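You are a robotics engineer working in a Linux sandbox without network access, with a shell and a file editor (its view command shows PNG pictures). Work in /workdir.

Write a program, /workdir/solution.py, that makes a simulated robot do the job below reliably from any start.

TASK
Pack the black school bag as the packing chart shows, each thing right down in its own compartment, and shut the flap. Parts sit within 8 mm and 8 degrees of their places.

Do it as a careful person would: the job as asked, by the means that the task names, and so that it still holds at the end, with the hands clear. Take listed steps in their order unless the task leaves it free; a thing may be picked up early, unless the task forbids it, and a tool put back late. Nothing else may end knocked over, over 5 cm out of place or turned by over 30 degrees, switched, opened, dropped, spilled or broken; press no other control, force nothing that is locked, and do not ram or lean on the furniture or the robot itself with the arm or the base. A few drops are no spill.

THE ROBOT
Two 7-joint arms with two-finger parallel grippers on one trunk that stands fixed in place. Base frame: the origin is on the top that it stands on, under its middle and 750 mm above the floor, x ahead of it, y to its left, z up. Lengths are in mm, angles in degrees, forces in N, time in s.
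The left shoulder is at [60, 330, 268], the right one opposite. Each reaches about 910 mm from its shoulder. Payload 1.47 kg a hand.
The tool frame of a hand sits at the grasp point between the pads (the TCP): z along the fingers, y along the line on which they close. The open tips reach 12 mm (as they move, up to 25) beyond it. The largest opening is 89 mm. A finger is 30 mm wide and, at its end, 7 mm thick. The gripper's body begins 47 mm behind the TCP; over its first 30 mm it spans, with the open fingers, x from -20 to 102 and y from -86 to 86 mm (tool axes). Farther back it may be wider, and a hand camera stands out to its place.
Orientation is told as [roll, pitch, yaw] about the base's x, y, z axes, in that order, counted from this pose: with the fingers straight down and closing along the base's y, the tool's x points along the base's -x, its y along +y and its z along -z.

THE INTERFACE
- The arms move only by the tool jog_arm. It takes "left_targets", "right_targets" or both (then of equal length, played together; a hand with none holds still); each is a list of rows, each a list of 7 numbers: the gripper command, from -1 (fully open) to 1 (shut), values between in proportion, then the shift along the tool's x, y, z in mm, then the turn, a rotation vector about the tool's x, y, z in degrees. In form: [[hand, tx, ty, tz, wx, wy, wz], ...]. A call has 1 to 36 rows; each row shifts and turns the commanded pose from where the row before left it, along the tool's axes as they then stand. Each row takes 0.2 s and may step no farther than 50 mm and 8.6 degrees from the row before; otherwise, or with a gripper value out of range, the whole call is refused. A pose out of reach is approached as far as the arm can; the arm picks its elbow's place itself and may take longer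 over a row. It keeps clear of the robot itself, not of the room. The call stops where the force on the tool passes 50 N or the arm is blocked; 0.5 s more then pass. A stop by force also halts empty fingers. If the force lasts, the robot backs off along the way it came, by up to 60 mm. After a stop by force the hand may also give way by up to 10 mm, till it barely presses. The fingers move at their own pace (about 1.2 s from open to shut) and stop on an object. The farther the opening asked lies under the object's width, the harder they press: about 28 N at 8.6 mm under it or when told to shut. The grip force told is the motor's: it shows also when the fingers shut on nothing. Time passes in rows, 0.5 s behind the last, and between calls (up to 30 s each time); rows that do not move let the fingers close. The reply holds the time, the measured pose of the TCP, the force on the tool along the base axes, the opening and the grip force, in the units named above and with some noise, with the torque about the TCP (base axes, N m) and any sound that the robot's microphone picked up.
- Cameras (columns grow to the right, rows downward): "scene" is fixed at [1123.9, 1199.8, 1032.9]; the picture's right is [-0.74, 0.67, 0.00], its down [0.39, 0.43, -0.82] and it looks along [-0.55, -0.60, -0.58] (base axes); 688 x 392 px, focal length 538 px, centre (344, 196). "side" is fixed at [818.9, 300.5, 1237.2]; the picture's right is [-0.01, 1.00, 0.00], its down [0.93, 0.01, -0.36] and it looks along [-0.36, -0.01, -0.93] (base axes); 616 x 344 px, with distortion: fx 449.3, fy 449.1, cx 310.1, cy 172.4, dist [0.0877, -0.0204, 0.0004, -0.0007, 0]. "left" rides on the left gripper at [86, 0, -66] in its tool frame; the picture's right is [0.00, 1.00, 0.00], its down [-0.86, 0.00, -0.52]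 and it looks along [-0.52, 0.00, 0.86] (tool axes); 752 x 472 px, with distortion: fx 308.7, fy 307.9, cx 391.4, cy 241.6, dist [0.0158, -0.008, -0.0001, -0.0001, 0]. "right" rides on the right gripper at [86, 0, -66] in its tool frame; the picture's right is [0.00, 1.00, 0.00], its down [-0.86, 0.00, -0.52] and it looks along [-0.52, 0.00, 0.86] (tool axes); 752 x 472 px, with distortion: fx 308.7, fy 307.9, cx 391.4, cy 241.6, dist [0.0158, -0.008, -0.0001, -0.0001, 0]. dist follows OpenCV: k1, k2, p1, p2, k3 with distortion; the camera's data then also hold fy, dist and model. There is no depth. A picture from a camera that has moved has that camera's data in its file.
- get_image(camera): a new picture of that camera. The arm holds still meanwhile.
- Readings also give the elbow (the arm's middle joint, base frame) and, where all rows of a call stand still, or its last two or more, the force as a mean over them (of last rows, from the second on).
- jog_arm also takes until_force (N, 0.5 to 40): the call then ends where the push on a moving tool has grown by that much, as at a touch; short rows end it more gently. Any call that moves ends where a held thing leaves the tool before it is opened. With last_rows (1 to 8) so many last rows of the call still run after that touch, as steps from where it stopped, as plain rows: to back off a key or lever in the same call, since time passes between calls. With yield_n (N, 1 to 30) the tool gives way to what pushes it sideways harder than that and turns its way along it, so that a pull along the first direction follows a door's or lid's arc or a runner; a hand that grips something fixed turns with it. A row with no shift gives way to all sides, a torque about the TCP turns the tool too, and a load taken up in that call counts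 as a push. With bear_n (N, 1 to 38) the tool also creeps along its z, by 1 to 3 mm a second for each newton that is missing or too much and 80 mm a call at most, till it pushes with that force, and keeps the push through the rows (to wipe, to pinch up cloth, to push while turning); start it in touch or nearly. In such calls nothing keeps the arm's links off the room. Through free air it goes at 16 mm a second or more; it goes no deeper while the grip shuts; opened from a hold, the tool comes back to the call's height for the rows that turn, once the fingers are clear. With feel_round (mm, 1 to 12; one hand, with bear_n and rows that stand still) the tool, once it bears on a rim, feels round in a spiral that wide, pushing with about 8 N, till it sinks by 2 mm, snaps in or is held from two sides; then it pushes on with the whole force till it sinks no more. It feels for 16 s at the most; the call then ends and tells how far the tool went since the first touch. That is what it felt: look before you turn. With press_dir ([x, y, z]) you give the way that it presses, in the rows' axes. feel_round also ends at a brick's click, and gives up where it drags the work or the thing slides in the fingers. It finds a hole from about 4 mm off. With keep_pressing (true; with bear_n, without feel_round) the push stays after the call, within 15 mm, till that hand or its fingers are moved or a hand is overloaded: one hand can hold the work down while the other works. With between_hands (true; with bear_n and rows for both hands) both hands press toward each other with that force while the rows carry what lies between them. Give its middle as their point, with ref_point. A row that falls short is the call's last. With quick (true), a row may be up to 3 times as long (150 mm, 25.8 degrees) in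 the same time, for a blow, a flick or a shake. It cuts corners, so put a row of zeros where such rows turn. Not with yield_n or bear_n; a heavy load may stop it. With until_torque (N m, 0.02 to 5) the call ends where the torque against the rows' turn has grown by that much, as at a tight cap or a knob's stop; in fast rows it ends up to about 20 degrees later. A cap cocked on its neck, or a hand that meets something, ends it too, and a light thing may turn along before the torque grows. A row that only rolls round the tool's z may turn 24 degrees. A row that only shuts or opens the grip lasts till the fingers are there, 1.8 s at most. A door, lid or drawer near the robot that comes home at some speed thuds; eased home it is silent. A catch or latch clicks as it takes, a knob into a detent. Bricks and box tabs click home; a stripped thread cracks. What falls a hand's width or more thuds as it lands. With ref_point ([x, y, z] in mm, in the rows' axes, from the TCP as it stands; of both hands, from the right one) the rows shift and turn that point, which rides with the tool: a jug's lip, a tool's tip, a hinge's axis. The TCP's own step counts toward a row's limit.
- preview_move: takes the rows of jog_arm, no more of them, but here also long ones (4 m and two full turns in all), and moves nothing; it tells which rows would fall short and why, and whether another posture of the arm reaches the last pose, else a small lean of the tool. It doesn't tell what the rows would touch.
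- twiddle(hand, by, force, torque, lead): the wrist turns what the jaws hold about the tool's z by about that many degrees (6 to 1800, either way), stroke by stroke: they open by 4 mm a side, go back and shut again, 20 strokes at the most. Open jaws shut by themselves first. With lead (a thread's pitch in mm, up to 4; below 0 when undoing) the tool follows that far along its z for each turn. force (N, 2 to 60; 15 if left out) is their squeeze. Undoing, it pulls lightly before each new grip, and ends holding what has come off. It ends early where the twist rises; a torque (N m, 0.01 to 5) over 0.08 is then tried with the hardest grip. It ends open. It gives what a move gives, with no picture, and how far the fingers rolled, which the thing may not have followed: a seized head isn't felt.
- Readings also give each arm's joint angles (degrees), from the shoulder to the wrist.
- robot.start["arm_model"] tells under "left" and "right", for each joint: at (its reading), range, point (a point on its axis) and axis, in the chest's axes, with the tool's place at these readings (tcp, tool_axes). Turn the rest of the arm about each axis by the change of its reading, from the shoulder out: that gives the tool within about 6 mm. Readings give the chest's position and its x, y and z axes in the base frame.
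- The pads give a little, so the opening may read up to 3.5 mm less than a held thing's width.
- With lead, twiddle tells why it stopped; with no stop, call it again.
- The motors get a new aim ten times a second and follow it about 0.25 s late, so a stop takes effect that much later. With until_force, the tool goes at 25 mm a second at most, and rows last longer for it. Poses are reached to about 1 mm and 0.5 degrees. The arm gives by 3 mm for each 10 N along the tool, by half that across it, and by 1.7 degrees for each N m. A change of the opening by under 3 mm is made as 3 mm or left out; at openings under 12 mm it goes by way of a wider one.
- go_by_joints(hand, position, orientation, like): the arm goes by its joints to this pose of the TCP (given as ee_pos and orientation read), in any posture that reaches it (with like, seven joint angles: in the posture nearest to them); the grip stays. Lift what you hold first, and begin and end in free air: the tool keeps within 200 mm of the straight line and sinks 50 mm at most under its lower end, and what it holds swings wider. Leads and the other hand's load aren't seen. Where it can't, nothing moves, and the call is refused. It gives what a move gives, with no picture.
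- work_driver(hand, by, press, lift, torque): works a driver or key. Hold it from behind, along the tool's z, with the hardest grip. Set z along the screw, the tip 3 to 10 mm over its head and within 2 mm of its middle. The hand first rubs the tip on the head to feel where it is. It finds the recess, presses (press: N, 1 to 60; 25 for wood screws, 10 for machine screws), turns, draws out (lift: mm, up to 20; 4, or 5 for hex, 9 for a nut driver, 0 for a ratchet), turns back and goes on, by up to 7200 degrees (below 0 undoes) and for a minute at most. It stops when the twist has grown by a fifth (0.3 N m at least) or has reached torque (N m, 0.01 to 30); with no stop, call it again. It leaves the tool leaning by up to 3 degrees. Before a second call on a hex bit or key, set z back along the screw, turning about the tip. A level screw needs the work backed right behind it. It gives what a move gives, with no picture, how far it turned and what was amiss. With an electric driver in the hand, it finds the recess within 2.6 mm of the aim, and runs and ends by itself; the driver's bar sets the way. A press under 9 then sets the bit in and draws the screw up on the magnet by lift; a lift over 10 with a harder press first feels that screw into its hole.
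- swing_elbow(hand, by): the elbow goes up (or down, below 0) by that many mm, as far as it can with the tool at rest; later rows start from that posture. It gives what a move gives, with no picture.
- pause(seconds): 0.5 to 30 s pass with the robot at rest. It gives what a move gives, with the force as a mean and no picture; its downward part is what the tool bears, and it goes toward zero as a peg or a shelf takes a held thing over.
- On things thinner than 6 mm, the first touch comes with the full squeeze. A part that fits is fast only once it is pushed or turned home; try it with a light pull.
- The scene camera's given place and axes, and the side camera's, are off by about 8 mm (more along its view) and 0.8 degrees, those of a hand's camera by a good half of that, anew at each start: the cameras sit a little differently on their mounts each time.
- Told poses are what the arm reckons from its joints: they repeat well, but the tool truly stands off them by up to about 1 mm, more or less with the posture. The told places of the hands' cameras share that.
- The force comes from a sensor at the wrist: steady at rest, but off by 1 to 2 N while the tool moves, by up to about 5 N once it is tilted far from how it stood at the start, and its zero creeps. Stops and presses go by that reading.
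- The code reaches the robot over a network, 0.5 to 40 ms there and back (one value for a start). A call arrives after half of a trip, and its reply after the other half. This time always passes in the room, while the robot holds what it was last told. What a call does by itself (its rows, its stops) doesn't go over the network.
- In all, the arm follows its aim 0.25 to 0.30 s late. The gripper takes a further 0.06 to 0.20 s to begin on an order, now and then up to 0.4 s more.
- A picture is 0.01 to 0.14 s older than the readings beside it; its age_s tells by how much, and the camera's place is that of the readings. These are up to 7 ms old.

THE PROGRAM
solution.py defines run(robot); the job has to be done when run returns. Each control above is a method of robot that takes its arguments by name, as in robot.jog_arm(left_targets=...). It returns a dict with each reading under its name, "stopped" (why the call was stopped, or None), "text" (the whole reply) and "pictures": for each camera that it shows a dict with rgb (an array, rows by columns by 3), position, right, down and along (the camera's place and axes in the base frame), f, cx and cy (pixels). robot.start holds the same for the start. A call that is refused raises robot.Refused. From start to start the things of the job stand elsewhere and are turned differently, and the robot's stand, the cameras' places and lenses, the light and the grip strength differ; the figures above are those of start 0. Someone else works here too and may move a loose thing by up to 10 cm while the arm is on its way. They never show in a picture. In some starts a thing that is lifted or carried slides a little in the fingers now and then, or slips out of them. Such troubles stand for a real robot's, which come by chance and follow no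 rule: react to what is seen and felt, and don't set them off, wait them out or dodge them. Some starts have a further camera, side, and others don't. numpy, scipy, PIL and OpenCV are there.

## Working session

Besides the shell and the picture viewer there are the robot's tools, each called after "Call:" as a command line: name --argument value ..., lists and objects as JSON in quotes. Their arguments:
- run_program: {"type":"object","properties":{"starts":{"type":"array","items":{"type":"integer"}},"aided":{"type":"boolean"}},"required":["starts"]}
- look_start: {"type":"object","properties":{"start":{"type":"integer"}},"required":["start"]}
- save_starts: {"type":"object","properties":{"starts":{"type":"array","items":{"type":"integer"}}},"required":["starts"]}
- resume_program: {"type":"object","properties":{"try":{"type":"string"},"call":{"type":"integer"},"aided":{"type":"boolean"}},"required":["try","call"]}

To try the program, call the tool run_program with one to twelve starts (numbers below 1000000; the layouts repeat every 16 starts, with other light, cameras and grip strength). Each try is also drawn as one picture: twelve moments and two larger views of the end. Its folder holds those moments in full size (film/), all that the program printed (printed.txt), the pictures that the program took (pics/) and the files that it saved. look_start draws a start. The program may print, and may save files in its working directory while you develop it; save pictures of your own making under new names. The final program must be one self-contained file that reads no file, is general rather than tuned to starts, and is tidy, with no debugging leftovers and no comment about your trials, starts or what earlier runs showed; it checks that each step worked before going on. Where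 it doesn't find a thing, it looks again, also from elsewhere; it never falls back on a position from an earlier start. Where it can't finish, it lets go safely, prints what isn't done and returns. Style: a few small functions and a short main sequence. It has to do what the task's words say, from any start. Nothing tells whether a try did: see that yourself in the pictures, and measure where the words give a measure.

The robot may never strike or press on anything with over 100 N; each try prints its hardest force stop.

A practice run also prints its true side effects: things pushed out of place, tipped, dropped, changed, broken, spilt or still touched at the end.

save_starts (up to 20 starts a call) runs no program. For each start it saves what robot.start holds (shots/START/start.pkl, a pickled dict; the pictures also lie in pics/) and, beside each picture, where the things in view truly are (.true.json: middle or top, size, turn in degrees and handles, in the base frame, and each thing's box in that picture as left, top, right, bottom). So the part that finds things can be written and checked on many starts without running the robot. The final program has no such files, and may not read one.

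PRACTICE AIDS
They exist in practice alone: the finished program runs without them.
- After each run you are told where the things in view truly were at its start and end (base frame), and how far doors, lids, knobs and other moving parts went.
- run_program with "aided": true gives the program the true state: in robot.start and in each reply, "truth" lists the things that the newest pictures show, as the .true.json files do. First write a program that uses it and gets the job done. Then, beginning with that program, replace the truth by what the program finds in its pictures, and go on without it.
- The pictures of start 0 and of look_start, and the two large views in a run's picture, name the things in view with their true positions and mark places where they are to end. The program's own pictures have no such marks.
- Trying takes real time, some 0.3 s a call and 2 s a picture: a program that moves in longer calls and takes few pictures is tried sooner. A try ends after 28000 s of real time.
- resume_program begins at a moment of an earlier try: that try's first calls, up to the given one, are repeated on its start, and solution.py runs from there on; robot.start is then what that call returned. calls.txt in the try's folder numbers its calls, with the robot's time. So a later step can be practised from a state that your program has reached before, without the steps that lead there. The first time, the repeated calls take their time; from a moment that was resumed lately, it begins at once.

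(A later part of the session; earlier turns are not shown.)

```bash
cd /workdir && cat dev/p5_job.py; cat dev/dbg.py
```

```text
# ---------------------------------------------------------------- finding ways and things

class Scene:
    """The arms and what is known of the things on the desk."""

    def __init__(self, robot):
        self.robot = robot
        self.left, self.right = Arm(robot, "left"), Arm(robot, "right")
        self.bag, self.items = Bag(), make_items()
        self.flap = Flap(self.bag)
        self.things, self.packed = [self.bag, self.flap] + self.items, []

    def other(self, arm):
        return self.right if arm is self.left else self.left

    def nearer(self, point):
        return self.left if point[1] > (self.bag.pose.p[1] if self.bag.pose else 0) else self.right

    def place(self, item):
        return self.bag.pose @ item.place

    def holds(self, item):
        """Whether the thing was last seen right down in its compartment."""
        if not item.pose:
            return False
        seat = self.place(item).inv() @ item.pose
        return norm(seat.p) < 7 and abs(seat.R[2, 2]) > np.cos(np.radians(6))

    def obstacles(self, arm, *but):
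        other = self.other(arm)
        known = [thing.solids() for thing in self.things if thing.pose and thing not in (arm.load, *but)]
        return np.vstack([ROOM, other.links(other.q), other.hand(), *known] + [UNSEEN] * (not self.bag.pose))

    def picture(self, arm):
        other = self.other(arm)
        blockers = np.vstack([solids(arm.pose, hand_boxes(arm.gap)[:-1], 2.0), other.hand(), other.links(other.q)])
        return View(self.robot.get_image(camera=arm.side)["pictures"][arm.side], arm.mount, blockers)

    def starts(self, arm, routes, gap, *but):
        """The postures from which the arm can follow these routes (poses and a tag), each with the room that it leaves."""
        obstacles = self.obstacles(arm, *but)
        for goals, tag in routes:
            poses = arm.path(goals[0], goals, 50, 12)
            if all(clearance(solids(pose, hand_boxes(min(gap, FULL_GAP))), obstacles) > 1 for pose in poses):
                rooms = ((arm.room_along(q, poses, obstacles), q) for q in arm.postures(poses[0]))
                yield from ((room, q, goals[0], tag) for room, q in rooms if room > 0)

    def enter(self, arm, routes, gap, *but):
        """Swing to the start of the first route that leaves ample room, or else the most; gives its tag."""
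        obstacles, options = self.obstacles(arm), []
        for room, q, pose, tag in self.starts(arm, routes, gap, *but):
            for way in ([q], [arm.lifted(arm.q), arm.lifted(q), q]):
                legs = [arm.room_swinging(a, b, obstacles) for a, b in zip([arm.q] + way, way)]
                options.append((min(room, *legs) - len(way), way, pose, tag))
                if min(legs) > min(room, 28):
                    break
            if options[-1][0] > 26:
                break
        for room, way, pose, tag in sorted(options, key=lambda option: -option[0])[:3]:
            if room > 0 and all(arm.swing(arm.chain(q)[0], q) for q in way[:-1]) and arm.swing(pose, way[-1]):
                return tag
        raise Trouble(f"the {arm.side} arm finds no free way")

    def face(self, arm, target, azimuth, elevation, distance):
        """Bring the hand's camera to where it sees the target from about that side."""
        changes = product((0, 50, 110), (0, 12), (0, 15, -15, 35, -35))
        self.enter(arm, [([viewpoint(target, azimuth + a, elevation + e, distance + d)], None) for d, e, a in changes], FULL_GAP)

    def look(self, arm, *where):
        self.face(arm, *where)
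        return self.picture(arm)

    def watch(self, arm):
        """Put this hand where it sees the bag's mouth and leaves it free for the other."""
        if not (arm.post and arm.post.near(arm.pose, 2, 2)):
            self.face(arm, self.bag.pose @ (10, 0, 215), self.bag.pose.yaw - 48 * arm.sense, 28, 330)
            arm.post = arm.pose

    def track_bag(self, views):
        """Keep up with the bag and what is in it, in case it has been moved."""
        bag, stood = self.bag, self.bag.pose
        seen = follow(views, bag, self.things, grid((30, 2), (30, 2), 0, 0, 0, (6, 1)), bag.nudge) > 0.25
        if not (seen or recognise(views, bag, self.things)):
            bag.pose = stood
            raise Trouble("the bag is not where it was seen")
        if bag.pose.near(stood, 2.2, 0.7):
            bag.pose = stood
        for item in self.packed:
            item.pose = self.place(item)


def find_bag(scene):
    """Look down on the desk from one side after another till the bag is found."""
    for arm, *where in ((scene.left, -80, 88, 440), (scene.left, 0, 88, 440), (scene.right, -90, 58, 470), (scene.left, 80, 88, 440)):
        if recognise([scene.look(arm, np.array([370, 200, 100]), *where)], scene.bag, scene.things):
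            return
    raise Trouble("the bag was not found")


def calibrate(scene):
    """Learn from pictures of the bag how the hand cameras sit on their mounts."""
    bag, views = scene.bag, []
    upright = ((-90, 82), (0, 70), (90, 75)), ((-90, 70), (-20, 78), (90, 88))
    tipped = ((-100, 82), (180, 62), (110, 60)), ((-100, 60), (-170, 55), (110, 85))
    for arm, sides in zip((scene.left, scene.right), upright if bag.stands else tipped):
        arm.mount = Mount()
        for azimuth, elevation in sides:
            views.append(scene.look(arm, bag.pose @ (20, -30 * arm.sense, 120), bag.pose.yaw + azimuth, elevation, 290))
            line_up(views[-1], bag, scene.things)
        scene.watch(arm)
    fit(views, {bag: bag.freedom}, scene.things, calibrate=True)
    if support(views, bag, scene.things) < 0.55:
        raise Trouble("the pictures of the bag do not agree")


def look_round(scene, target, distance, turned=0):
    """Two pictures of a spot on the desk, from the front and from the side."""
    arm = scene.nearer(target)
    scene.watch(scene.other(arm))
    arm.open_to(FULL_GAP)
    return [scene.look(arm, target, turned + azimuth, elevation, distance) for azimuth, elevation in ((0, 68), (-90 * arm.sense, 82))]


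def survey(scene):
    """Find the bag and get a first idea of where the things stand beside it."""
    for arm in (scene.left, scene.right):
        arm.rise(420)
    if scene.bag.pose:
        scene.watch(scene.right)
    find_bag(scene)
    calibrate(scene)
    for turned, side in product((0, 40), (Y, -Y)):
        if not all(item.pose for item in scene.items):
            views = look_round(scene, scene.bag.pose.p + 320 * side + (40, 0, 100), 330, turned)
            for item in scene.items:
                item.pose or recognise(views, item, scene.things)


def find(scene, item):
    """Look for the thing where it was last seen, then all over the desk; gives close pictures of it."""
    for turned, y in [(0, None), *product((0, 40), (520, -120, 280, 100))]:
        if item.pose if y is None else recognise(look_round(scene, np.array([380, y, 100]), 340, turned), item, scene.things):
            views = look_round(scene, item.pose.at_height(min(165, item.top)).p, 260, turned)
            if recognise(views, item, scene.things):
                return views
    item.pose = None
    raise Trouble(f"the {item.name} was not found")


# ---------------------------------------------------------------- handling the things

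CARRY_HEIGHT = 200.0        # of the bottom of a carried thing
ENTRY_HEIGHT = 136.0        # of its bottom, just over the dividers
GRIP_DEPTH = 20.0


class Hold:
    """A thing between the fingers; grip is the tool's pose in the thing's frame. After trouble it is put back."""

    def __init__(self, scene, arm, item, width):
        self.scene, self.arm, self.item, self.width, self.origin = scene, arm, item, width, item.pose
        arm.open_to(0)
        arm.load, self.grip = item, item.pose.inv() @ arm.pose
        self.check()

    def __enter__(self):
        return self

    def __exit__(self, *trouble):
        if self.arm.load:
            self.carry(aloft(self.item, self.item.pose), aloft(self.item, self.origin))
            self.set_down(self.origin, 18)

    def let_go(self, slack):
        self.arm.load = None
        self.arm.open_to(self.width + slack)

    def check(self):
        arm = self.arm
        if abs(arm.gap + 1 - self.width) > 4 or "left the tool" in str(arm.stopped):
            self.let_go(8)
            arm.withdraw(400)
            raise Trouble(f"the {self.item.name} is not in the fingers")
        self.item.pose = arm.pose @ self.grip.inv()

    def carry(self, *goals, **options):
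        """Take the thing through these poses; tells whether it got there."""
        reached = self.arm.move(*[goal @ self.grip for goal in goals], **options)
        self.check()
        return reached

    def regard(self, with_bag=True):
        """See anew how the thing hangs in the fingers and where the bag stands."""
        scene, item, axes = self.scene, self.item, self.arm.pose.R
        views = [scene.picture(scene.other(self.arm)), scene.picture(self.arm)]
        sliding = give(3, 0.5, 3, 0.3, 2, 0.3, axes=axes)
        follow(views, item, scene.things, grid((24, 2), 0, (20, 2), 0, (15, 1.5), 0), sliding, axes)
        if with_bag:
            scene.track_bag(views)
            fit(views, {item: sliding, scene.bag: 400 * scene.bag.nudge}, scene.things, spreads=(1, 1))
        self.grip = item.pose.inv() @ self.arm.pose

    def set_down(self, pose, slack):
        """Lower the thing onto this place till it bears, and let go."""
        self.carry(pose.raised(15), step=5, until_force=5)
        self.carry(self.item.pose.raised(-30), step=2, until_force=3)
        self.let_go(slack)
        self.arm.withdraw(330)


def take(scene, arm, item, views, grip, width, slack=20, side=Z):
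    """Come at the thing from that side, looking on the way whether it is still there, and grip it."""
    arm.open_to(width + slack)
    for distance in (GRIP_DEPTH + 25, 0):
        views = views + [scene.picture(arm)]
        follow(views[-1:], item, scene.things, grid((4, 1), (4, 1), 0, 0, 0, 0), item.freedom)
        there = support(views[-1:], item, scene.things) > 0.25
        fit(views, {item: item.freedom}, scene.things)
        goal = (item.pose @ grip).shifted(side * distance)
        if not (there and (arm.move(goal) if distance else arm.feel(goal))):
            arm.move(arm.aim.shifted(side * 60))
            arm.rise(330)
            raise Trouble(f"the {item.name} is not where it was seen")
    return Hold(scene, arm, item, width)


def set_up_bag(scene):
    """Take the bag by two of its dividers and stand it upright, with its flap clear of the left shoulder."""
    arm, bag, width = scene.right, scene.bag, 23
    corners = np.array(list(product((-59, 82), (-154, 154), (0,))))

    def carried(grip):
        x = bag.pose.p[0] + 30 if bag.stands else 365
        begin, end = bag.pose @ grip, Pose((x, bag.pose.p[1], 0), turn(Z * bag.pose.yaw)) @ grip
        way = [hand @ grip.inv() for hand in [begin] + arm.path(begin, [end], 30, 12)]
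        return [pose.raised(12 - (pose @ corners)[:, 2].min()) for pose in way]

    def routes():
        for lean, yaw in product((0, 14, 24), (-90, 90)):
            grip = hand_pose((22.2, -28, 93), yaw, lean) @ Pose(-Z * tip_reach(width))
            yield [pose @ grip for pose in (bag.pose @ Pose(Z * 110), bag.pose, *carried(grip))], grip
    grip = scene.enter(arm, routes(), width + 8, bag, scene.flap)
    hold = take(scene, arm, bag, [], grip, width, 8, bag.pose.R[:, 2])
    way = carried(hold.grip)
    hold.carry(*way, step=10, spin=4)
    hold.set_down(way[-1].at_height(-10), 8)
    bag.pose = Pose(bag.pose.at_height(0).p, turn(Z * bag.pose.yaw))


def prepare(scene):
    """Get to know the scene, and see to it that the bag stands where it can be packed."""
    survey(scene)
    shoulder = scene.left.points[0]
    if not scene.bag.stands or clearance(balls([shoulder], [30]), scene.flap.solids()) < 50:
        set_up_bag(scene)
        survey(scene)
    if not scene.bag.stands:
        raise Trouble("the bag does not stand")


def stand_up(scene, arm, item, views):
    """Take a lying thing by its top end and stand it on the other, within the place where it lay."""
    lying = item.pose
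    up = lying.R[2] if item.round else np.round(lying.R[2])
    across = np.cross(up, Z)
    width = item.width if item.round else abs(across) @ item.size

    def ways_to_it():
        for lean in np.radians((22, 18, 14, 10, 7, 30)):
            fingers = -np.sin(lean) * Z - np.cos(lean) * up
            tips = Pose(Z * (item.size[2] / 2 - 26) - up * 3, np.array([np.cross(across, fingers), across, fingers]).T)
            grip = tips @ Pose(-Z * tip_reach(width))
            if any(start[0] > 12 for start in scene.starts(arm, ways_down(grip), width + 18, item)):
                yield [lying.raised(height) @ grip for height in (130, 0, 290)], grip

    def ways_down(grip):
        for shift, yaw in product((45, 0, -45), (-45, -60, 135, -70, 120, -90, 90, -135, 45, 180, 0)):
            standing = Pose(lying @ (Z * shift), turn(Z * yaw) @ np.array([up, -across, Z])).at_height(5 + item.size[2] / 2)
            if clearance(solids(standing, item.boxes), scene.obstacles(arm, item)[1:]) > 25:
                hand = standing @ grip
                yield [hand.raised(200), hand, hand @ Pose(-Z * 60), (hand @ Pose(-Z * 60)).at_height(330)], standing
    if width > FULL_GAP - 6:
        raise Trouble(f"the {item.name} lies too flat to be gripped")
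    with take(scene, arm, item, views, scene.enter(arm, ways_to_it(), width + 20, item), width) as hold:
        hold.carry(lying.raised(290), step=25)
        standing = scene.enter(arm, ways_down(hold.grip), width + 18)
        hold.carry(standing.raised(60))
        hold.regard(with_bag=False)
        hold.set_down(standing, 18)


def aloft(item, pose):
    return pose.at_height(CARRY_HEIGHT + item.size[2] / 2)


def way_to_bag(scene, item):
    """The poses by which a thing that is lifted comes over its compartment: from the side, to pass the flap."""
    place = scene.place(item)
    beside = (place.inv() @ item.pose).p[1]
    return [aloft(item, pose) for pose in (item.pose, place @ Pose(Y * 0.75 * beside), place)]


def release_height(scene, arm, item, grip):
    """How far over its place the thing has to be let go, for the fingers to stay clear."""
    hand, obstacles = scene.place(item) @ grip, scene.obstacles(arm, item)
    return next((h for h in range(90) if clearance(solids(hand.raised(h), hand_boxes(item.width + 7)), obstacles) > 2.5), 90)


def pick(scene, arm, item, views):
    """Take the upright thing by its top."""
    def routes():
        for lean, yaw in product((0, 14, -14, 27, -27), (0, 180, 90, -90) if item.round else (-90, 90)):
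            grip = hand_pose(Z * (item.size[2] / 2 - GRIP_DEPTH), yaw, lean) @ Pose(-Z * tip_reach(item.width))
            released = scene.place(item).raised(release_height(scene, arm, item, grip) + 1)
            yield [pose @ grip for pose in (item.pose.raised(110), item.pose, *way_to_bag(scene, item), released)], grip
    return take(scene, arm, item, views, scene.enter(arm, routes(), item.width + 7, item), item.width)


def lower(scene, hold, aside):
    """Feel the held thing down into its compartment; tells whether it went in."""
    item = hold.item

    def over(bottom):
        return (scene.place(item) @ Pose(aside)).at_height(bottom + item.size[2] / 2)
    hold.regard()
    hold.carry(over(CARRY_HEIGHT - 10))
    if not hold.carry(over(ENTRY_HEIGHT), step=5, until_force=5):
        return False
    hold.regard()
    last = scene.place(item).raised(release_height(scene, hold.arm, item, hold.grip) or -2)
    for goal, step in ((over(ENTRY_HEIGHT - 8), 3), (over(ENTRY_HEIGHT - 42), 2.5), (last, 5)):
        if not hold.carry(goal, step=step, until_force=5):
            break
    return item.pose.p[2] < last.p[2] + 12


def insert(scene, hold):
    """Bring the held thing into its compartment and let go."""
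    arm, item = hold.arm, hold.item
    way = way_to_bag(scene, item)
    hold.carry(item.pose.raised(60), step=15)
    hold.carry(*way)
    for aside in ((0, 0, 0), (0, 0, 0), (1.5, 0, 0), (-1.5, 0, 0), (0, 2, 0), (0, -2, 0), (3, 0, 0), (-3, 0, 0)):
        if lower(scene, hold, aside):
            hold.let_go(7)
            arm.move(arm.aim.raised(40), step=10)
            arm.rise(330)
            arm.open_to(FULL_GAP)
            return
        hold.carry(aloft(item, item.pose), step=10)
    raise Trouble(f"the {item.name} does not go into its compartment")


def seated(scene, arm, item):
    """Look whether the thing has gone right down."""
    views = [scene.picture(scene.other(arm)), scene.picture(arm)]
    scene.track_bag(views)
    item.pose = scene.place(item)
    steps, play = grid((4, 1), (6, 1.5), (30, 2), 0, 0, 0), give(2, 2, 3, 1, 1, 1)
    return follow(views, item, scene.things, steps, play, scene.bag.pose.R) > 0.35 and scene.holds(item)


def pack(scene, item):
    """Find the thing, stand it up if it lies, and put it into its compartment."""
    views = find(scene, item)
    if abs(item.pose.R[2, 2]) < 0.9:
        stand_up(scene, scene.nearer(item.pose.p), item, views)
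        views = find(scene, item)
    if not item.stands:
        raise Trouble(f"the {item.name} does not stand")
    if not scene.holds(item):
        arm = scene.nearer(item.pose.p)
        scene.watch(scene.other(arm))
        with pick(scene, arm, item, views) as hold:
            insert(scene, hold)
        if not seated(scene, arm, item):
            raise Trouble(f"the {item.name} is not seen down in its compartment")
    scene.packed.append(item)


def flap_is_open(scene):
    scene.watch(scene.left)
    view, flap = scene.picture(scene.left), scene.flap
    flap.angle = OPEN
    seen = coverage([view], [likeness(view.colour, flap.colours)], flap.pose.p[None], *flap.marks(flap.pose.R))[0] > 0.4
    flap.angle = OPEN * seen
    return seen


def lead_flap(scene):
    """Take the flap's right edge loosely between the fingers, lead it down and slip out from under it."""
    arm, bag = scene.right, scene.bag

    def routes():
        for lean, radius in product((-45, -39, -33, -28), (80, 70)):
            corners = [HINGE + turn(-Y * angle) @ (radius, -147, 0) - 3 * Z for angle in np.linspace(OPEN + 7, 30, 7)]
            held = [bag.pose @ hand_pose(corner, 90, lean) @ Pose((15, 0, -tip_reach(FULL_GAP))) for corner in corners]
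            beside = [pose.shifted(bag.pose.R @ (0, -35, 0)) for pose in held]
            yield [beside[0].raised(120), beside[0], *held, beside[-1]], [beside[0], *held]
    arm.open_to(FULL_GAP)
    beside, *held = scene.enter(arm, routes(), FULL_GAP, scene.flap)
    if arm.move(beside):
        arm.move(*held, step=8, until_force=15)
        arm.move(arm.aim.shifted(bag.pose.R @ (0, -35, 0)), step=10)
    arm.rise(350)


def press_flap(scene):
    """Press lightly on the flap; tells whether it lies right down."""
    arm, tips = scene.right, tip_reach(0)
    spots = [scene.bag.pose @ hand_pose((65, -70, HINGE[2] + tips + 1.5), yaw) for yaw in (90, -90, 0, 180)]
    arm.open_to(0)
    spot = scene.enter(arm, [([pose.raised(110), pose.raised(5)], pose) for pose in spots], 0)
    arm.feel(spot.raised(-6), force=8)
    down = arm.pose.p[2] < spot.p[2] + 3
    arm.rise(330)
    return down


def shut_flap(scene):
    """Bring the flap down, and make sure that its catch has taken."""
    scene.right.heard.clear()
    if flap_is_open(scene):
        lead_flap(scene)
    if flap_is_open(scene) or not ("click" in str(scene.right.heard) or press_flap(scene)):
        raise Trouble("the flap is not shut")


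def attempt(step, *arguments):
    """Try a step a few times; tells whether it worked."""
    for _ in range(3):
        try:
            step(*arguments)
            return True
        except Trouble as trouble:
            print(f"{step.__name__}: {trouble}")
    return False


def run(robot):
    scene = Scene(robot)
    if not attempt(prepare, scene):
        return print("Not done: nothing is packed.")
    for item in scene.items * 2:
        item in scene.packed or attempt(pack, scene, item)
    unpacked = [item.name for item in scene.items if item not in scene.packed]
    if unpacked:
        return print("Not done: the flap is open, and not packed are:", ", ".join(unpacked))
    print("Done." if attempt(shut_flap, scene) else "Not done: the flap is not shut.")


import pickle, time, inspect, builtins
np.set_printoptions(precision=1, suppress=True, linewidth=250)
DEBUG = False
LINES, RECS, SAID = [], [], []
NAMES = {'pencil tin': 'small pencil tin', 'teal flask': 'small teal flask', 'document case': 'frosted document case'}
def LOG(*a): LINES.append(' '.join(str(x) for x in a))
def print(*a):
    LOG('!!', *a); SAID.append(f'[{SPY.n}] ' + ' '.join(str(x) for x in a))
def show(p): return p and f"{p.p} {turn_of(p.R)}"
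class Spy:
    def __init__(s, r): s.r, s.start, s.Refused, s.truth, s.n, s.seen = r, r.start, r.Refused, {t['name']: t for t in r.start.get('truth', [])}, 0, []
    def __getattr__(s, name):
        def f(**kw):
            try: rep = getattr(s.r, name)(**kw)
            except s.Refused as e:
                LOG('  REFUSED', name, str(e)[:200]); raise
            s.n += 1
            s.seen = rep.get('truth', [])
            for t in s.seen:
                o = s.truth.get(t['name']); s.truth[t['name']] = t
                if o and (np.linalg.norm(np.subtract(o['centre'], t['centre'])) > 2 or abs(o.get('yaw', 0) - t.get('yaw', 0)) > 2):
                    LOG('     T', t['name'], '->', t['centre'], t.get('yaw'), t.get('tilt'), t.get('now', ''))
            if name != 'get_image' and 'time' in rep:
                s.time = rep['time']
                sides = [h for h in ('left', 'right') if h + '_targets' in kw or kw.get('hand') == h]
                extra = [str(rep['stopped'])[:90]] if rep.get('stopped') else []
                extra += [l[:120] for l in rep['text'].split('\n') if not l.startswith(('hardest', 'left_', 'right_', 'chest', 'time', 'left j', 'right j', 'stop'))]
                if 'leant' in rep['text']: SAID.append(f'[{s.n}] ' + str([l for l in extra if 'leant' in l]))
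                LOG(f'  [{s.n}] {rep["time"]} {name[:4]}', *[f'{h[0].upper()} {rep[h + "_ee_pos"]} {rep[h + "_orientation"]} F{rep[h + "_contact_force"]} gap {rep[h + "_finger_gap"]} q{[round(a) for a in rep[h + "_joint angles"]]}' for h in sides], extra or '')
            return rep
        return f
def ERR(t):
    x = SPY.truth.get(NAMES.get(t.name, t.name))
    if not (x and t.pose): return ''
    c = t.pose @ (0, 0, 87) if t.name == 'school bag' else t.pose.p
    return f"err {c - x['centre']} yaw {x['yaw']} tilt {x['tilt']}"
def wrapf(owner, name, after):
    g = globals(); old = g[name] if owner is None else getattr(owner, name)
    def f(*a, **k):
        r = old(*a, **k); after(r, *a); return r
    f.__name__ = name
    g.__setitem__(name, f) if owner is None else setattr(owner, name, f)
def _rec(v, scene, arm):
    st = [f.function for f in inspect.stack(0)[1:12] if f.function not in ('f', '<listcomp>')]
    RECS.append(dict(call=SPY.n, side=arm.side, stack=st, blockers=v.blockers, told=(v.told.p, v.told.R), tool=(arm.pose.p, arm.pose.R), gap=arm.gap,
        poses={t.name: (t.pose.p, t.pose.R) for t in scene.things if t.pose}, truth=SPY.seen, mount=arm.mount))
    v.n = SPY.n
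wrapf(Scene, 'picture', _rec)
def sups(V, t, o): return [f'{v.n}:{support([v], t, o):.2f}' for v in V]
wrapf(None, 'recognise', lambda r, V, t, o: LOG('recognise', t.name, r, round(t.merit, 2), show(t.pose), sups(V, t, o) if t.pose else '', ERR(t)))
wrapf(None, 'follow', lambda r, V, t, o, *a: LOG('follow', inspect.stack(0)[2].function, t.name, round(r, 2), show(t.pose), sups(V, t, o), ERR(t)))
wrapf(None, 'calibrate', lambda r, s: LOG('calibrated', round(SUP[0], 2), show(s.bag.pose), ERR(s.bag), s.left.mount.step, s.right.mount.step))
wrapf(None, 'lower', lambda r, s, h, a: (LOG('lower', h.item.name, r, s.place(h.item).step_to(h.item.pose), ERR(h.item)), r or SAID.append(f'[{SPY.n}] blocked {h.item.name}')))
wrapf(None, 'seated', lambda r, s, a, t: LOG('seated', t.name, r, s.place(t).step_to(t.pose), ERR(t)))
wrapf(None, 'flap_is_open', lambda r, s: LOG('flap open', r, COV[0].round(2).tolist(), SPY.truth.get('school bag flap', {}).get('now')))
SUP, COV = [0], [0]
wrapf(None, 'coverage', lambda r, *a: COV.__setitem__(0, r))
wrapf(None, 'support', lambda r, *a: SUP.__setitem__(0, r))
_regard = Hold.regard
def regard(h, **k):
    before = h.item.pose; _regard(h, **k); LOG('regard', h.item.name, 'slide', before.step_to(h.item.pose), ERR(h.item), 'bag', ERR(h.scene.bag))
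Hold.regard = regard
_run = run
def run(robot):
    global SPY
    SPY = Spy(robot); LINES.clear(); RECS.clear(); SAID.clear(); t0 = time.process_time()
    try: _run(SPY)
    finally:
        for r in RECS: r['mount'] = (r['mount'].step, r['mount'].information)
        pickle.dump(RECS, open('recs.pkl', 'wb')); open('log.txt', 'w').write('\n'.join(LINES) + '\n')
        builtins.print(' | '.join(SAID)[-700:], f'cpu {time.process_time() - t0:.0f}')
```

```bash
cd /workdir && ls runs | tail -14; cat lg.sh; ls runs/020_start39 runs/020_start39/film | head -40; ./lg.sh 020_start39 255 285 230
```

```text
019_start2
019_start5
020_start33
020_start35
020_start36
020_start38
020_start39
020_start40
020_start41
020_start42
020_start44
020_start45
020_start46
020_start47
#!/bin/sh
# lg.sh run from to [width]
python - "$@" <<'PY'
import sys,re
run,a,b=sys.argv[1],int(sys.argv[2]),int(sys.argv[3]); w=int(sys.argv[4]) if len(sys.argv)>4 else 170; n=0
for l in open(f'/workdir/runs/{run}/log.txt'):
    m=re.match(r'  \[(\d+)\]',l)
    if m: n=int(m.group(1))
    if a<=n<=b: print(re.sub(r'\s+',' ',re.sub(r'(?<=\d)\.\d(?=[,\]])','',l) if m else l).replace(', ',',')[:w])
PY
runs/020_start39:
calls.txt
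film
film.png
log.txt
pics
printed.txt
recs.pkl
solution.py

runs/020_start39/film:
00_0s.png
01_41s.png
02_75s.png
03_112s.png
04_165s.png
05_211s.png
06_299s.png
07_375s.png
08_518s.png
09_719s.png
10_798s.png
11_934s.png
 [255] 436.0 jog_ R [312,181,330] [-0,0,-91] F[0,-0,-0] gap 88.8 q[47,21,22,74,-7,86,-20] 
follow track_bag school bag 0.52 [336.5 215.1 -0. ] [-0. 0. -2.] ['256:0.73','257:0.36'] err [ 0.5 1.1 -0. ] yaw 89.0 tilt 0 
follow seated white magazine 0.94 [313. 182.3 81.4] [-0.3 0.1 -1.9] ['256:0.90','257:0.89'] err [-0. -0.7 -2.6] yaw 89.0 tilt 0 
seated white magazine True [-0.6 0. -2.6 -0.3 0.1 0.1] err [-0. -0.7 -2.6] yaw 89.0 tilt 0 
 [258] 437.6 jog_ R [312,181,330] [-0,0,-91] F[0,0,-0] gap 88.8 q[47,21,22,74,-7,86,-20] 
 [259] 439.5 go_b R [283,-138,343] [0,-2,-179] F[0,-0,0] gap 88.8 q[38,-34,1,128,2,87,38] 
 [261] 442.4 go_b R [274,-104,340] [-0,12,90] F[-0,-0,-0] gap 88.8 q[49,-24,3,121,-6,93,142] 
recognise document case True 0.71 [ 275.5 -140.1 85.5] [-0.2 -0. 11.8] ['260:0.78','262:0.83'] err [-0.5 -1.1 -3.5] yaw 103.0 tilt 0 
 [263] 449.4 go_b R [275,-139,281] [0,-0,-78] F[0,-0,-0] gap 88.8 q[88,-48,-33,140,-24,84,-34] 
 [264] 451.0 jog_ R [275,-140,281] [0,-0,-78] F[0,-0,-0] gap 37.6 q[88,-48,-33,140,-24,84,-34] 
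follow take document case 0.83 [ 275.9 -141.3 85.5] [-0.2 -0.1 11.7] ['265:0.83'] err [-0.1 -2.3 -3.5] yaw 103.0 tilt 0 
 [266] 452.2 jog_ R [275,-140,216] [0,-0,-78] F[0,-0,-0] gap 37.6 q[86,-47,-37,150,-28,73,-34] 
follow take document case 0.78 [ 275.5 -140.7 86.1] [-0.2 -0.2 11.7] ['267:0.78'] err [-0.5 -1.7 -2.9] yaw 103.0 tilt 0 
 [268] 454.9 jog_ R [275,-140,171] [0,-0,-78] F[0,-0,-0] gap 37.6 q[86,-44,-42,155,-31,65,-34] 
 [269] 456.2 jog_ R [275,-140,171] [0,-0,-78] F[0,-0,-0] gap 18.0 q[86,-44,-42,155,-31,65,-34] 
 T frosted document case -> [276.0,-140.0,149.0] 102.0 0 
 [270] 457.6 jog_ R [275,-140,231] [0,-0,-78] F[0,0,-2] gap 18.0 q[87,-48,-36,147,-27,76,-34] 
 T frosted document case -> [359.0,-72.0,65.0] 103.0 90 
 [271] 460.0 jog_ R [286,18,366] [0,-0,-92] F[0,-0,-0] gap 0.0 q[94,-14,-32,107,-8,86,-24] ['stopped in row 10 (right hand): the held thing left the tool; the commanded pose is now th','heard: thud'] 
 [272] 461.3 jog_ R [286,18,366] [0,-0,-92] F[0,-0,-0] gap 26.0 q[94,-14,-32,107,-8,86,-24] 
 [273] 462.5 jog_ R [285,18,427] [0,0,-92] F[0,-0,-0] gap 26.0 q[93,-11,-31,94,-6,96,-26] 
 [274] 463.3 jog_ R [285,18,427] [0,-0,-92] F[0,-0,-0] gap 26.0 q[93,-11,-31,94,-6,96,-26] 
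!! pack: the document case is not in the fingers 
 [275] 464.8 jog_ R [285,18,426] [0,-0,-92] F[0,-0,-0] gap 88.8 q[93,-11,-31,94,-6,96,-26] 
 [276] 466.9 go_b R [284,-140,342] [-0,-2,-179] F[0,0,-0] gap 88.8 q[37,-34,1,129,2,87,38] 
 [278] 469.7 go_b R [275,-106,339] [0,11,90] F[0,-0,-0] gap 88.8 q[48,-25,3,122,-6,92,141] 
recognise document case False 0.3 [ 275.6 -140.6 146.2] [-0.2 -0.1 11.8] ['277:0.14','279:0.16'] err [-82.4 -68.6 82.2] yaw 103.0 tilt 90 
 [280] 475.6 go_b R [464,73,378] [0,-42,130] F[0,-0,-0] gap 88.8 q[29,22,-1,72,42,95,78] 
 [281] 476.4 jog_ L [474,345,378] [0,-42,-134] F[-0,-0,-0] gap 88.8 q[-12,18,-6,73,25,125,36] 
 [282] 478.4 go_b L [419,520,352] [0,-1,179] F[-0,-0,-0] gap 88.8 q[-4,-13,-21,109,-5,85,-23] 
 [284] 481.0 go_b L [379,497,354] [-0,12,-89] F[-0,-0,-0] gap 88.8 q[-20,-27,0,123,-12,79,72] 
recognise document case False 0.3 [ 275.6 -140.6 146.2] [-0.2 -0.1 11.8] ['283:0.00','285:0.00'] err [-82.4 -68.6 82.2] yaw 103.0 tilt 90 
```

```bash
cd /workdir && ./lg.sh 020_start33 85 160 200 | head -120
```

```text
 [85] 146.3 jog_ L [381,134,232] [-0,0,-91] F[0,0,-3] gap 32.0 q[13,-18,16,134,6,64,115] 
 T red dictionary -> [382.0,135.0,144.0] 88.0 0 
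 [86] 149.6 jog_ L [381,134,199] [-0,0,-91] F[0,0,-3] gap 32.0 q[13,-17,17,138,6,58,115] 
 T red dictionary -> [382.0,134.0,90.0] 88.0 0 
 [87] 152.8 jog_ L [381,133,145] [-0,0,-91] F[0,0,-2] gap 32.0 q[13,-12,18,143,5,48,116] ['stopped in row 12 (left hand): the force on the tool changed by as much as was asked; the '] 
lower red dictionary True [-0.9 0.1 -0.6 -0.2 -0. 0.3] err [ 0.7 0.7 -0.6] yaw 88.0 tilt 0 
 [88] 153.8 jog_ L [381,133,145] [-0,0,-91] F[0,0,0] gap 38.8 q[13,-12,18,143,5,48,116] 
 [89] 155.3 jog_ L [381,134,185] [-0,0,-91] F[0,-0,0] gap 38.8 q[13,-16,18,140,6,55,115] 
 [90] 156.9 jog_ L [382,134,330] [-0,0,-91] F[0,0,0] gap 38.4 q[12,-21,16,120,6,80,114] 
 [91] 158.4 jog_ L [382,134,330] [-0,0,-91] F[0,-0,0] gap 88.8 q[12,-20,16,120,6,80,115] 
follow track_bag school bag 0.97 [329.1 214.8 -0. ] [ 0. -0. -1.7] ['92:0.96','93:0.96'] err [ 0.1 0.8 -0. ] yaw 88.0 tilt 0 
follow seated red dictionary 0.85 [382.2 134.8 88.1] [-0.4 0. -1.2] ['92:0.67','93:0.89'] err [ 0.2 0.8 -1.9] yaw 88.0 tilt 0 
seated red dictionary True [-1.4 0.1 -1.9 -0.4 0. 0.3] err [ 0.2 0.8 -1.9] yaw 88.0 tilt 0 
 [94] 159.9 jog_ L [382,134,330] [-0,0,-91] F[0,-0,0] gap 88.8 q[12,-20,16,120,6,80,115] 
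 [95] 172.0 go_b L [447,509,213] [-0,-2,-145] F[-0,-0,0] gap 88.8 q[-4,-6,-20,125,-2,62,12] 
 [97] 174.2 go_b L [439,470,211] [0,12,-90] F[-0,0,0] gap 88.8 q[-12,-14,-3,136,-15,56,84] 
recognise flowered pencil case True 0.55 [439.7 503.9 18.9] [-72. 67.3 72.3] ['96:0.55','98:0.61'] err [-1.3 0.9 -1.1] yaw -177.0 tilt 90 
 [99] 181.2 go_b L [436,563,167] [0,17,94] F[0,-1,0] gap 88.8 q[7,10,-48,118,23,68,-138] 
 [100] 182.3 jog_ L [436,563,167] [0,17,94] F[0,-1,0] gap 74.0 q[7,10,-48,118,23,68,-138] 
follow take flowered pencil case 0.71 [440.4 504.9 18.2] [-71.8 67.5 72.1] ['101:0.71'] err [-0.6 1.9 -1.8] yaw -177.0 tilt 90 
 [102] 183.6 jog_ L [437,564,80] [0,17,93] F[0,-0,0] gap 74.0 q[2,20,-43,122,33,59,-148] 
follow take flowered pencil case 0.71 [440.5 504.8 17.8] [-72.1 67.6 72.1] ['103:0.71'] err [-0.5 1.8 -2.2] yaw -177.0 tilt 90 
 [104] 186.3 jog_ L [436,564,35] [0,18,93] F[0,-1,-0] gap 74.0 q[0,27,-40,122,40,56,-154] 
 [105] 188.2 jog_ L [436,564,35] [0,18,93] F[0,-1,-0] gap 54.0 q[0,27,-40,122,40,56,-154] 
 T flowered pencil case -> [434.0,585.0,25.0] -174.0 86 
 [106] 190.6 jog_ L [436,563,242] [-0,18,93] F[0,-0,0] gap 13.2 q[6,3,-46,111,17,78,-132] ['stopped in row 9 (left hand): the held thing left the tool; the commanded pose is now the '] 
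 [107] 192.3 jog_ L [436,563,242] [-0,18,93] F[0,-0,0] gap 61.6 q[6,3,-46,111,17,78,-132] 
 [108] 193.4 jog_ L [435,582,299] [-0,18,93] F[-0,-1,0] gap 61.2 q[3,5,-47,101,17,88,-132] 
 [109] 194.6 jog_ L [434,581,400] [-0,18,93] F[-0,-1,-0] gap 61.2 q[0,8,-47,81,20,105,-130] 
!! pack: the flowered pencil case is not in the fingers 
 [110] 195.9 jog_ L [434,581,400] [-0,18,93] F[-0,-1,0] gap 88.8 q[0,8,-47,81,20,105,-130] 
 [111] 198.8 go_b L [449,504,212] [-0,-1,180] F[-0,-0,-0] gap 88.8 q[2,-6,-25,126,-4,62,-21] 
 [113] 201.7 go_b L [439,470,209] [0,11,-89] F[0,0,0] gap 88.8 q[-13,-13,-2,135,-14,56,83] 
recognise flowered pencil case True 0.48 [432.6 587.5 22. ] [-74.9 65.3 75. ] ['112:0.56','114:0.48'] err [-1.4 2.5 -3. ] yaw -174.0 tilt 86 
 [115] 209.5 go_b L [425,642,171] [0,6,98] F[-0,-0,0] gap 88.8 q[18,19,-66,115,25,64,-142] 
 [116] 210.6 jog_ L [425,642,171] [0,6,98] F[-0,-0,0] gap 74.0 q[18,19,-66,115,25,64,-142] 
follow take flowered pencil case 0.55 [434. 588.8 21.7] [-75. 65.2 75.2] ['117:0.55'] err [ 0. 3.8 -3.3] yaw -174.0 tilt 86 
 [118] 211.9 jog_ L [425,644,85] [0,6,97] F[0,-0,-0] gap 74.0 q[10,29,-57,119,36,55,-150] 
follow take flowered pencil case 0.47 [433.5 589.1 20.6] [-74.9 65.3 75.1] ['119:0.47'] err [-0.5 4.1 -4.4] yaw -174.0 tilt 86 
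 [120] 214.6 jog_ L [426,643,40] [0,6,97] F[-0,-0,0] gap 74.0 q[5,33,-51,119,41,51,-154] 
 [121] 216.5 jog_ L [426,643,40] [0,6,97] F[-0,-0,0] gap 54.0 q[5,33,-51,119,41,50,-154] 
 T flowered pencil case -> [432.0,584.0,317.0] -173.0 87 
 [122] 219.4 jog_ L [424,641,332] [0,7,97] F[-0,-0,-1] gap 54.0 q[21,10,-70,95,14,87,-133] 
 T flowered pencil case -> [428.0,631.0,281.0] -150.0 5 
 [123] 222.3 go_b L [436,615,339] [-0,-83,120] F[-0,2,-0] gap 54.0 q[16,14,-25,111,-67,101,-54] 
 T flowered pencil case -> [428.0,631.0,140.0] -150.0 5 
 [124] 223.9 jog_ L [436,615,199] [-0,-83,120] F[-0,2,-0] gap 54.0 q[13,29,-23,114,-61,91,-40] 
follow regard flowered pencil case 0.76 [426.6 632.8 139. ] [ 4.9 -3.1 119.7] ['125:0.00','126:0.79'] err [-1.4 1.8 -1. ] yaw -150.0 tilt 5 
regard flowered pencil case slide [ 0.7 -0.2 -4.6 -0.1 -4.8 -0. ] err [-1.4 1.8 -1. ] yaw -150.0 tilt 5 bag err [ 0.6 0.3 -0. ] yaw 88.0 tilt 0 
 T flowered pencil case -> [429.0,630.0,100.0] -150.0 1 
 [127] 226.2 jog_ L [434,619,160] [0,-78,120] F[-0,2,-0] gap 54.0 q[11,31,-22,114,-59,85,-38] 
 T flowered pencil case -> [428.0,630.0,90.0] -150.0 1 
 [128] 228.3 jog_ L [433,618,150] [-0,-78,120] F[-0,1,0] gap 54.0 q[10,32,-22,114,-59,84,-37] ['stopped in row 8 (left hand): the force on the tool changed by as much as was asked; the c'] 
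 T flowered pencil case -> [407.0,720.0,21.0] -170.0 87 
 [129] 229.4 jog_ L [433,618,150] [-0,-78,120] F[-0,1,0] gap 72.4 q[10,32,-22,114,-59,84,-37] 
 T flowered pencil case -> [407.0,717.0,16.0] -170.0 90 
 [130] 230.8 jog_ L [463,568,162] [-0,-78,120] F[-0,2,0] gap 72.0 q[14,34,-19,108,-54,91,-39] 
 [131] 232.4 jog_ L [463,568,330] [0,-78,120] F[-0,2,0] gap 72.4 q[17,17,-21,104,-60,104,-54] 
 [132] 233.6 jog_ L [463,568,330] [-0,-78,120] F[-0,2,0] gap 88.8 q[17,17,-21,104,-60,104,-54] 
 [133] 235.5 go_b L [435,631,342] [-0,-1,-179] F[-0,-0,0] gap 88.8 q[-6,2,-33,96,0,84,-39] 
 [135] 238.3 go_b L [426,597,340] [0,12,-90] F[0,0,0] gap 88.8 q[-6,-11,-22,112,-16,74,65] 
recognise flowered pencil case True 0.44 [408.3 713.9 20.1] [-77.1 63.8 77.2] ['134:0.41','136:0.45'] err [ 1.3 -3.1 4.1] yaw -170.0 tilt 90 
!! pack: the flowered pencil case does not stand 
 [137] 240.8 jog_ L [426,597,340] [0,12,-90] F[0,0,0] gap 88.8 q[-6,-11,-22,112,-15,74,65] 
 [138] 243.9 go_b L [417,714,214] [0,-2,-180] F[-0,0,-0] gap 88.8 q[1,20,-54,103,16,67,-58] 
 [140] 247.0 go_b L [409,679,211] [0,12,-90] F[-0,0,-0] gap 88.8 q[11,0,-53,122,-12,50,55] 
recognise flowered pencil case True 0.46 [408.1 715.4 18.3] [-77. 63.9 77. ] ['139:0.43','141:0.44'] err [ 1.1 -1.6 2.3] yaw -170.0 tilt 90 
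!! pack: the left arm finds no free way 
 [142] 251.8 go_b L [465,346,378] [0,-41,-133] F[0,-0,0] gap 88.8 q[-15,16,-2,76,24,124,36] 
 [143] 252.5 jog_ R [458,75,378] [0,-42,130] F[1,-0,-0] gap 88.8 q[27,22,2,73,40,95,78] 
 [144] 254.3 go_b R [474,-133,343] [-0,-2,-180] F[0,-0,-0] gap 88.8 q[25,-2,0,100,1,84,25] 
 [146] 257.1 go_b R [464,-98,339] [0,11,90] F[0,-0,-0] gap 88.8 q[30,3,5,94,-10,89,126] 
recognise pencil tin True 0.68 [ 463. -133.2 85. ] [ 0.1 0.7 -11.3] ['145:0.58','147:0.65'] err [-0. 0.8 -3. ] yaw 78.0 tilt 0 
 [148] 262.6 go_b R [462,-139,278] [-0,14,-101] F[1,-0,-0] gap 88.8 q[21,-12,-2,123,14,62,-65] 
 [149] 264.3 jog_ R [462,-139,278] [-0,14,-101] F[1,-0,-0] gap 43.6 q[21,-12,-2,123,14,62,-65] 
follow take pencil tin 0.67 [ 462.9 -133.7 85.1] [ 0.4 0.8 -11.2] ['150:0.67'] err [-0.1 0.3 -2.9] yaw 78.0 tilt 0 
 [151] 265.4 jog_ R [462,-139,214] [-1,14,-102] F[0,-0,-0] gap 43.6 q[22,-8,-2,131,16,52,-68] 
follow take pencil tin 0.63 [ 462.4 -134.2 84.7] [ 0.6 0.8 -11.3] ['152:0.63'] err [-0.6 -0.2 -3.3] yaw 78.0 tilt 0 
 [153] 268.1 jog_ R [463,-140,169] [-1,14,-101] F[1,0,-0] gap 43.6 q[22,-5,-2,135,18,44,-71] 
 [154] 269.4 jog_ R [463,-140,169] [-1,14,-101] F[1,-0,-0] gap 24.0 q[22,-5,-2,135,18,44,-71] 
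 T small pencil tin -> [464.0,-134.0,148.0] 78.0 0 
 [155] 271.0 jog_ R [463,-140,229] [-1,14,-101] F[1,-0,-2] gap 24.0 q[21,-9,-2,129,16,54,-68] 
 T small pencil tin -> [388.0,254.0,283.0] 88.0 1 
 [156] 274.9 jog_ R [387,249,364] [-0,14,-91] F[1,-0,-1] gap 24.0 q[47,34,20,53,-5,82,-26] 
follow regard pencil tin 0.64 [387.2 253.9 282.3] [-0.2 -0.1 -1.6] ['157:0.63','158:0.58'] err [ 0.2 -0.1 0.3] yaw 88.0 tilt 1 
follow track_bag school bag 0.96 [329.5 214.2 -0. ] [-0. 0. -1.6] ['157:0.94','158:0.95'] err [ 0.5 0.2 -0. ] yaw 88.0 tilt 0 
regard pencil tin slide [ 0.2 -1.4 2.5 -0.3 -0.3 0. ] err [0.4 0.1 0.4] yaw 88.0 tilt 1 bag err [ 0.6 0.3 -0. ] yaw 88.0 tilt 0 
 T small pencil tin -> [388.0,255.0,270.0] 88.0 0 
 [159] 277.0 jog_ R [387,249,351] [-0,14,-91] F[1,-0,-1] gap 24.0 q[46,33,20,57,-4,79,-26] 
 T small pencil tin -> [388.0,255.0,216.0] 88.0 0 
 [160] 279.7 jog_ R [387,249,297] [-0,14,-91] F[1,-0,-1] gap 24.0 q[44,30,20,70,-4,69,-26] 
follow regard pencil tin 0.69 [387.1 255. 214.1] [ 0. 0.1 -1.7] ['161:0.69','162:0.62'] err [-0.9 0. -1.9] yaw 88.0 tilt 0 
follow track_bag school bag 0.95 [329.7 214.3 -0. ] [-0. 0. -1.6] ['161:0.92','162:0.94'] err [ 0.7 0.3 -0. ] yaw 88.0 tilt 0 
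regard pencil tin slide [ 0.1 0.1 -1.5 -0.1 -0.1 -0.2] err [-0.9 0.4 -1.9] yaw 88.0 tilt 0 bag err [ 0.6 0.3 -0. ] yaw 88.0 tilt 0 
 T small pencil tin -> [388.0,256.0,209.0] 88.0 0 
```

```bash
cd /workdir && for d in runs/0*; do if [ -f $d/log.txt ]; then grep -B3 "left the tool" $d/log.txt | sed "s#^#$(basename $d) #" | sed 's/F\[.*gap/gap/; s/q\[[^]]*\]//' | cut -c1-170; fi; done | grep -v '^.* --$' | tail -60; ls runs | wc -l; grep -l "left the tool" runs/*/printed.txt runs/*/calls.txt 2>/dev/null
```

```text
019_start2   [307] 525.0 jog_ R [296.5, -110.7, 171.4] [0.1, 0.2, -105.1] gap 38.1  
019_start2   [308] 526.4 jog_ R [296.5, -110.7, 171.3] [0.1, 0.2, -105.2] gap 17.8  
019_start2      T frosted document case -> [299.0, -106.0, 89.0] 75.0 0 
019_start2   [309] 527.9 jog_ R [297.2, -110.2, 231.0] [0.2, 0.2, -105.1] gap 0.0  ['stopped in row 4 (right hand): the held thing left the tool; the commanded pose is no
020_start33   [104] 186.3 jog_ L [436.8, 564.1, 35.3] [0.0, 18.3, 93.4] gap 74.0  
020_start33   [105] 188.2 jog_ L [436.8, 564.3, 35.3] [0.0, 18.3, 93.4] gap 54.0  
020_start33      T flowered pencil case -> [434.0, 585.0, 25.0] -174.0 86 
020_start33   [106] 190.6 jog_ L [436.0, 563.3, 242.8] [-0.2, 18.1, 93.6] gap 13.2  ['stopped in row 9 (left hand): the held thing left the tool; the commanded pose is no
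020_start33 follow take green exercise book 0.5 [ 417.  -125.9   77.8] [  0.3  -0.5 -11.5] ['181:0.50'] err [ 1.  -1.9 -2.2] yaw 78.0 tilt 0
020_start33   [182] 314.1 jog_ R [417.0, -124.1, 155.5] [0.1, 0.1, -101.4] gap 27.2  
020_start33   [183] 315.5 jog_ R [416.9, -124.1, 155.3] [0.1, 0.1, -101.4] gap 6.8  
020_start33   [184] 316.9 jog_ R [417.1, -124.0, 215.8] [0.2, 0.2, -101.4] gap 0.0  ['stopped in row 5 (right hand): the held thing left the tool; the commanded pose is n
020_start35 follow take document case 0.78 [ 283.9 -145.    86.5] [-0.1 -0.3  9.2] ['267:0.78'] err [-0.1 -2.  -2.5] yaw 99.0 tilt 0
020_start35   [268] 453.0 jog_ R [283.6, -143.8, 171.9] [-0.1, -0.1, -80.6] gap 37.6  
020_start35   [269] 454.4 jog_ R [283.6, -143.8, 171.9] [-0.1, -0.1, -80.7] gap 18.1  
020_start35   [270] 455.8 jog_ R [283.8, -143.9, 226.6] [0.1, 0.0, -80.6] gap 0.0  ['stopped in row 5 (right hand): the held thing left the tool; the commanded pose is no
020_start39      T frosted document case -> [276.0, -140.0, 149.0] 102.0 0 
020_start39   [270] 457.6 jog_ R [275.5, -140.5, 231.9] [0.1, -0.2, -78.3] gap 18.0  
020_start39      T frosted document case -> [359.0, -72.0, 65.0] 103.0 90 
020_start39   [271] 460.0 jog_ R [286.1, 18.4, 366.8] [0.1, -0.1, -92.1] gap 0.0  ['stopped in row 10 (right hand): the held thing left the tool; the commanded pose is no
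020_start40      T frosted document case -> [252.0, -128.0, 149.0] 80.0 0 
020_start40   [283] 468.8 jog_ R [253.3, -122.0, 231.1] [-0.1, -13.7, -99.7] gap 18.0  
020_start40      T frosted document case -> [247.0, -163.0, 89.0] 81.0 0 
020_start40   [284] 470.5 jog_ R [279.5, -80.8, 366.5] [-0.1, -13.7, -93.8] gap 0.0  ['stopped in row 6 (right hand): the held thing left the tool; the commanded pose is 
56
runs/010_start6/printed.txt
runs/010_start7/printed.txt
```

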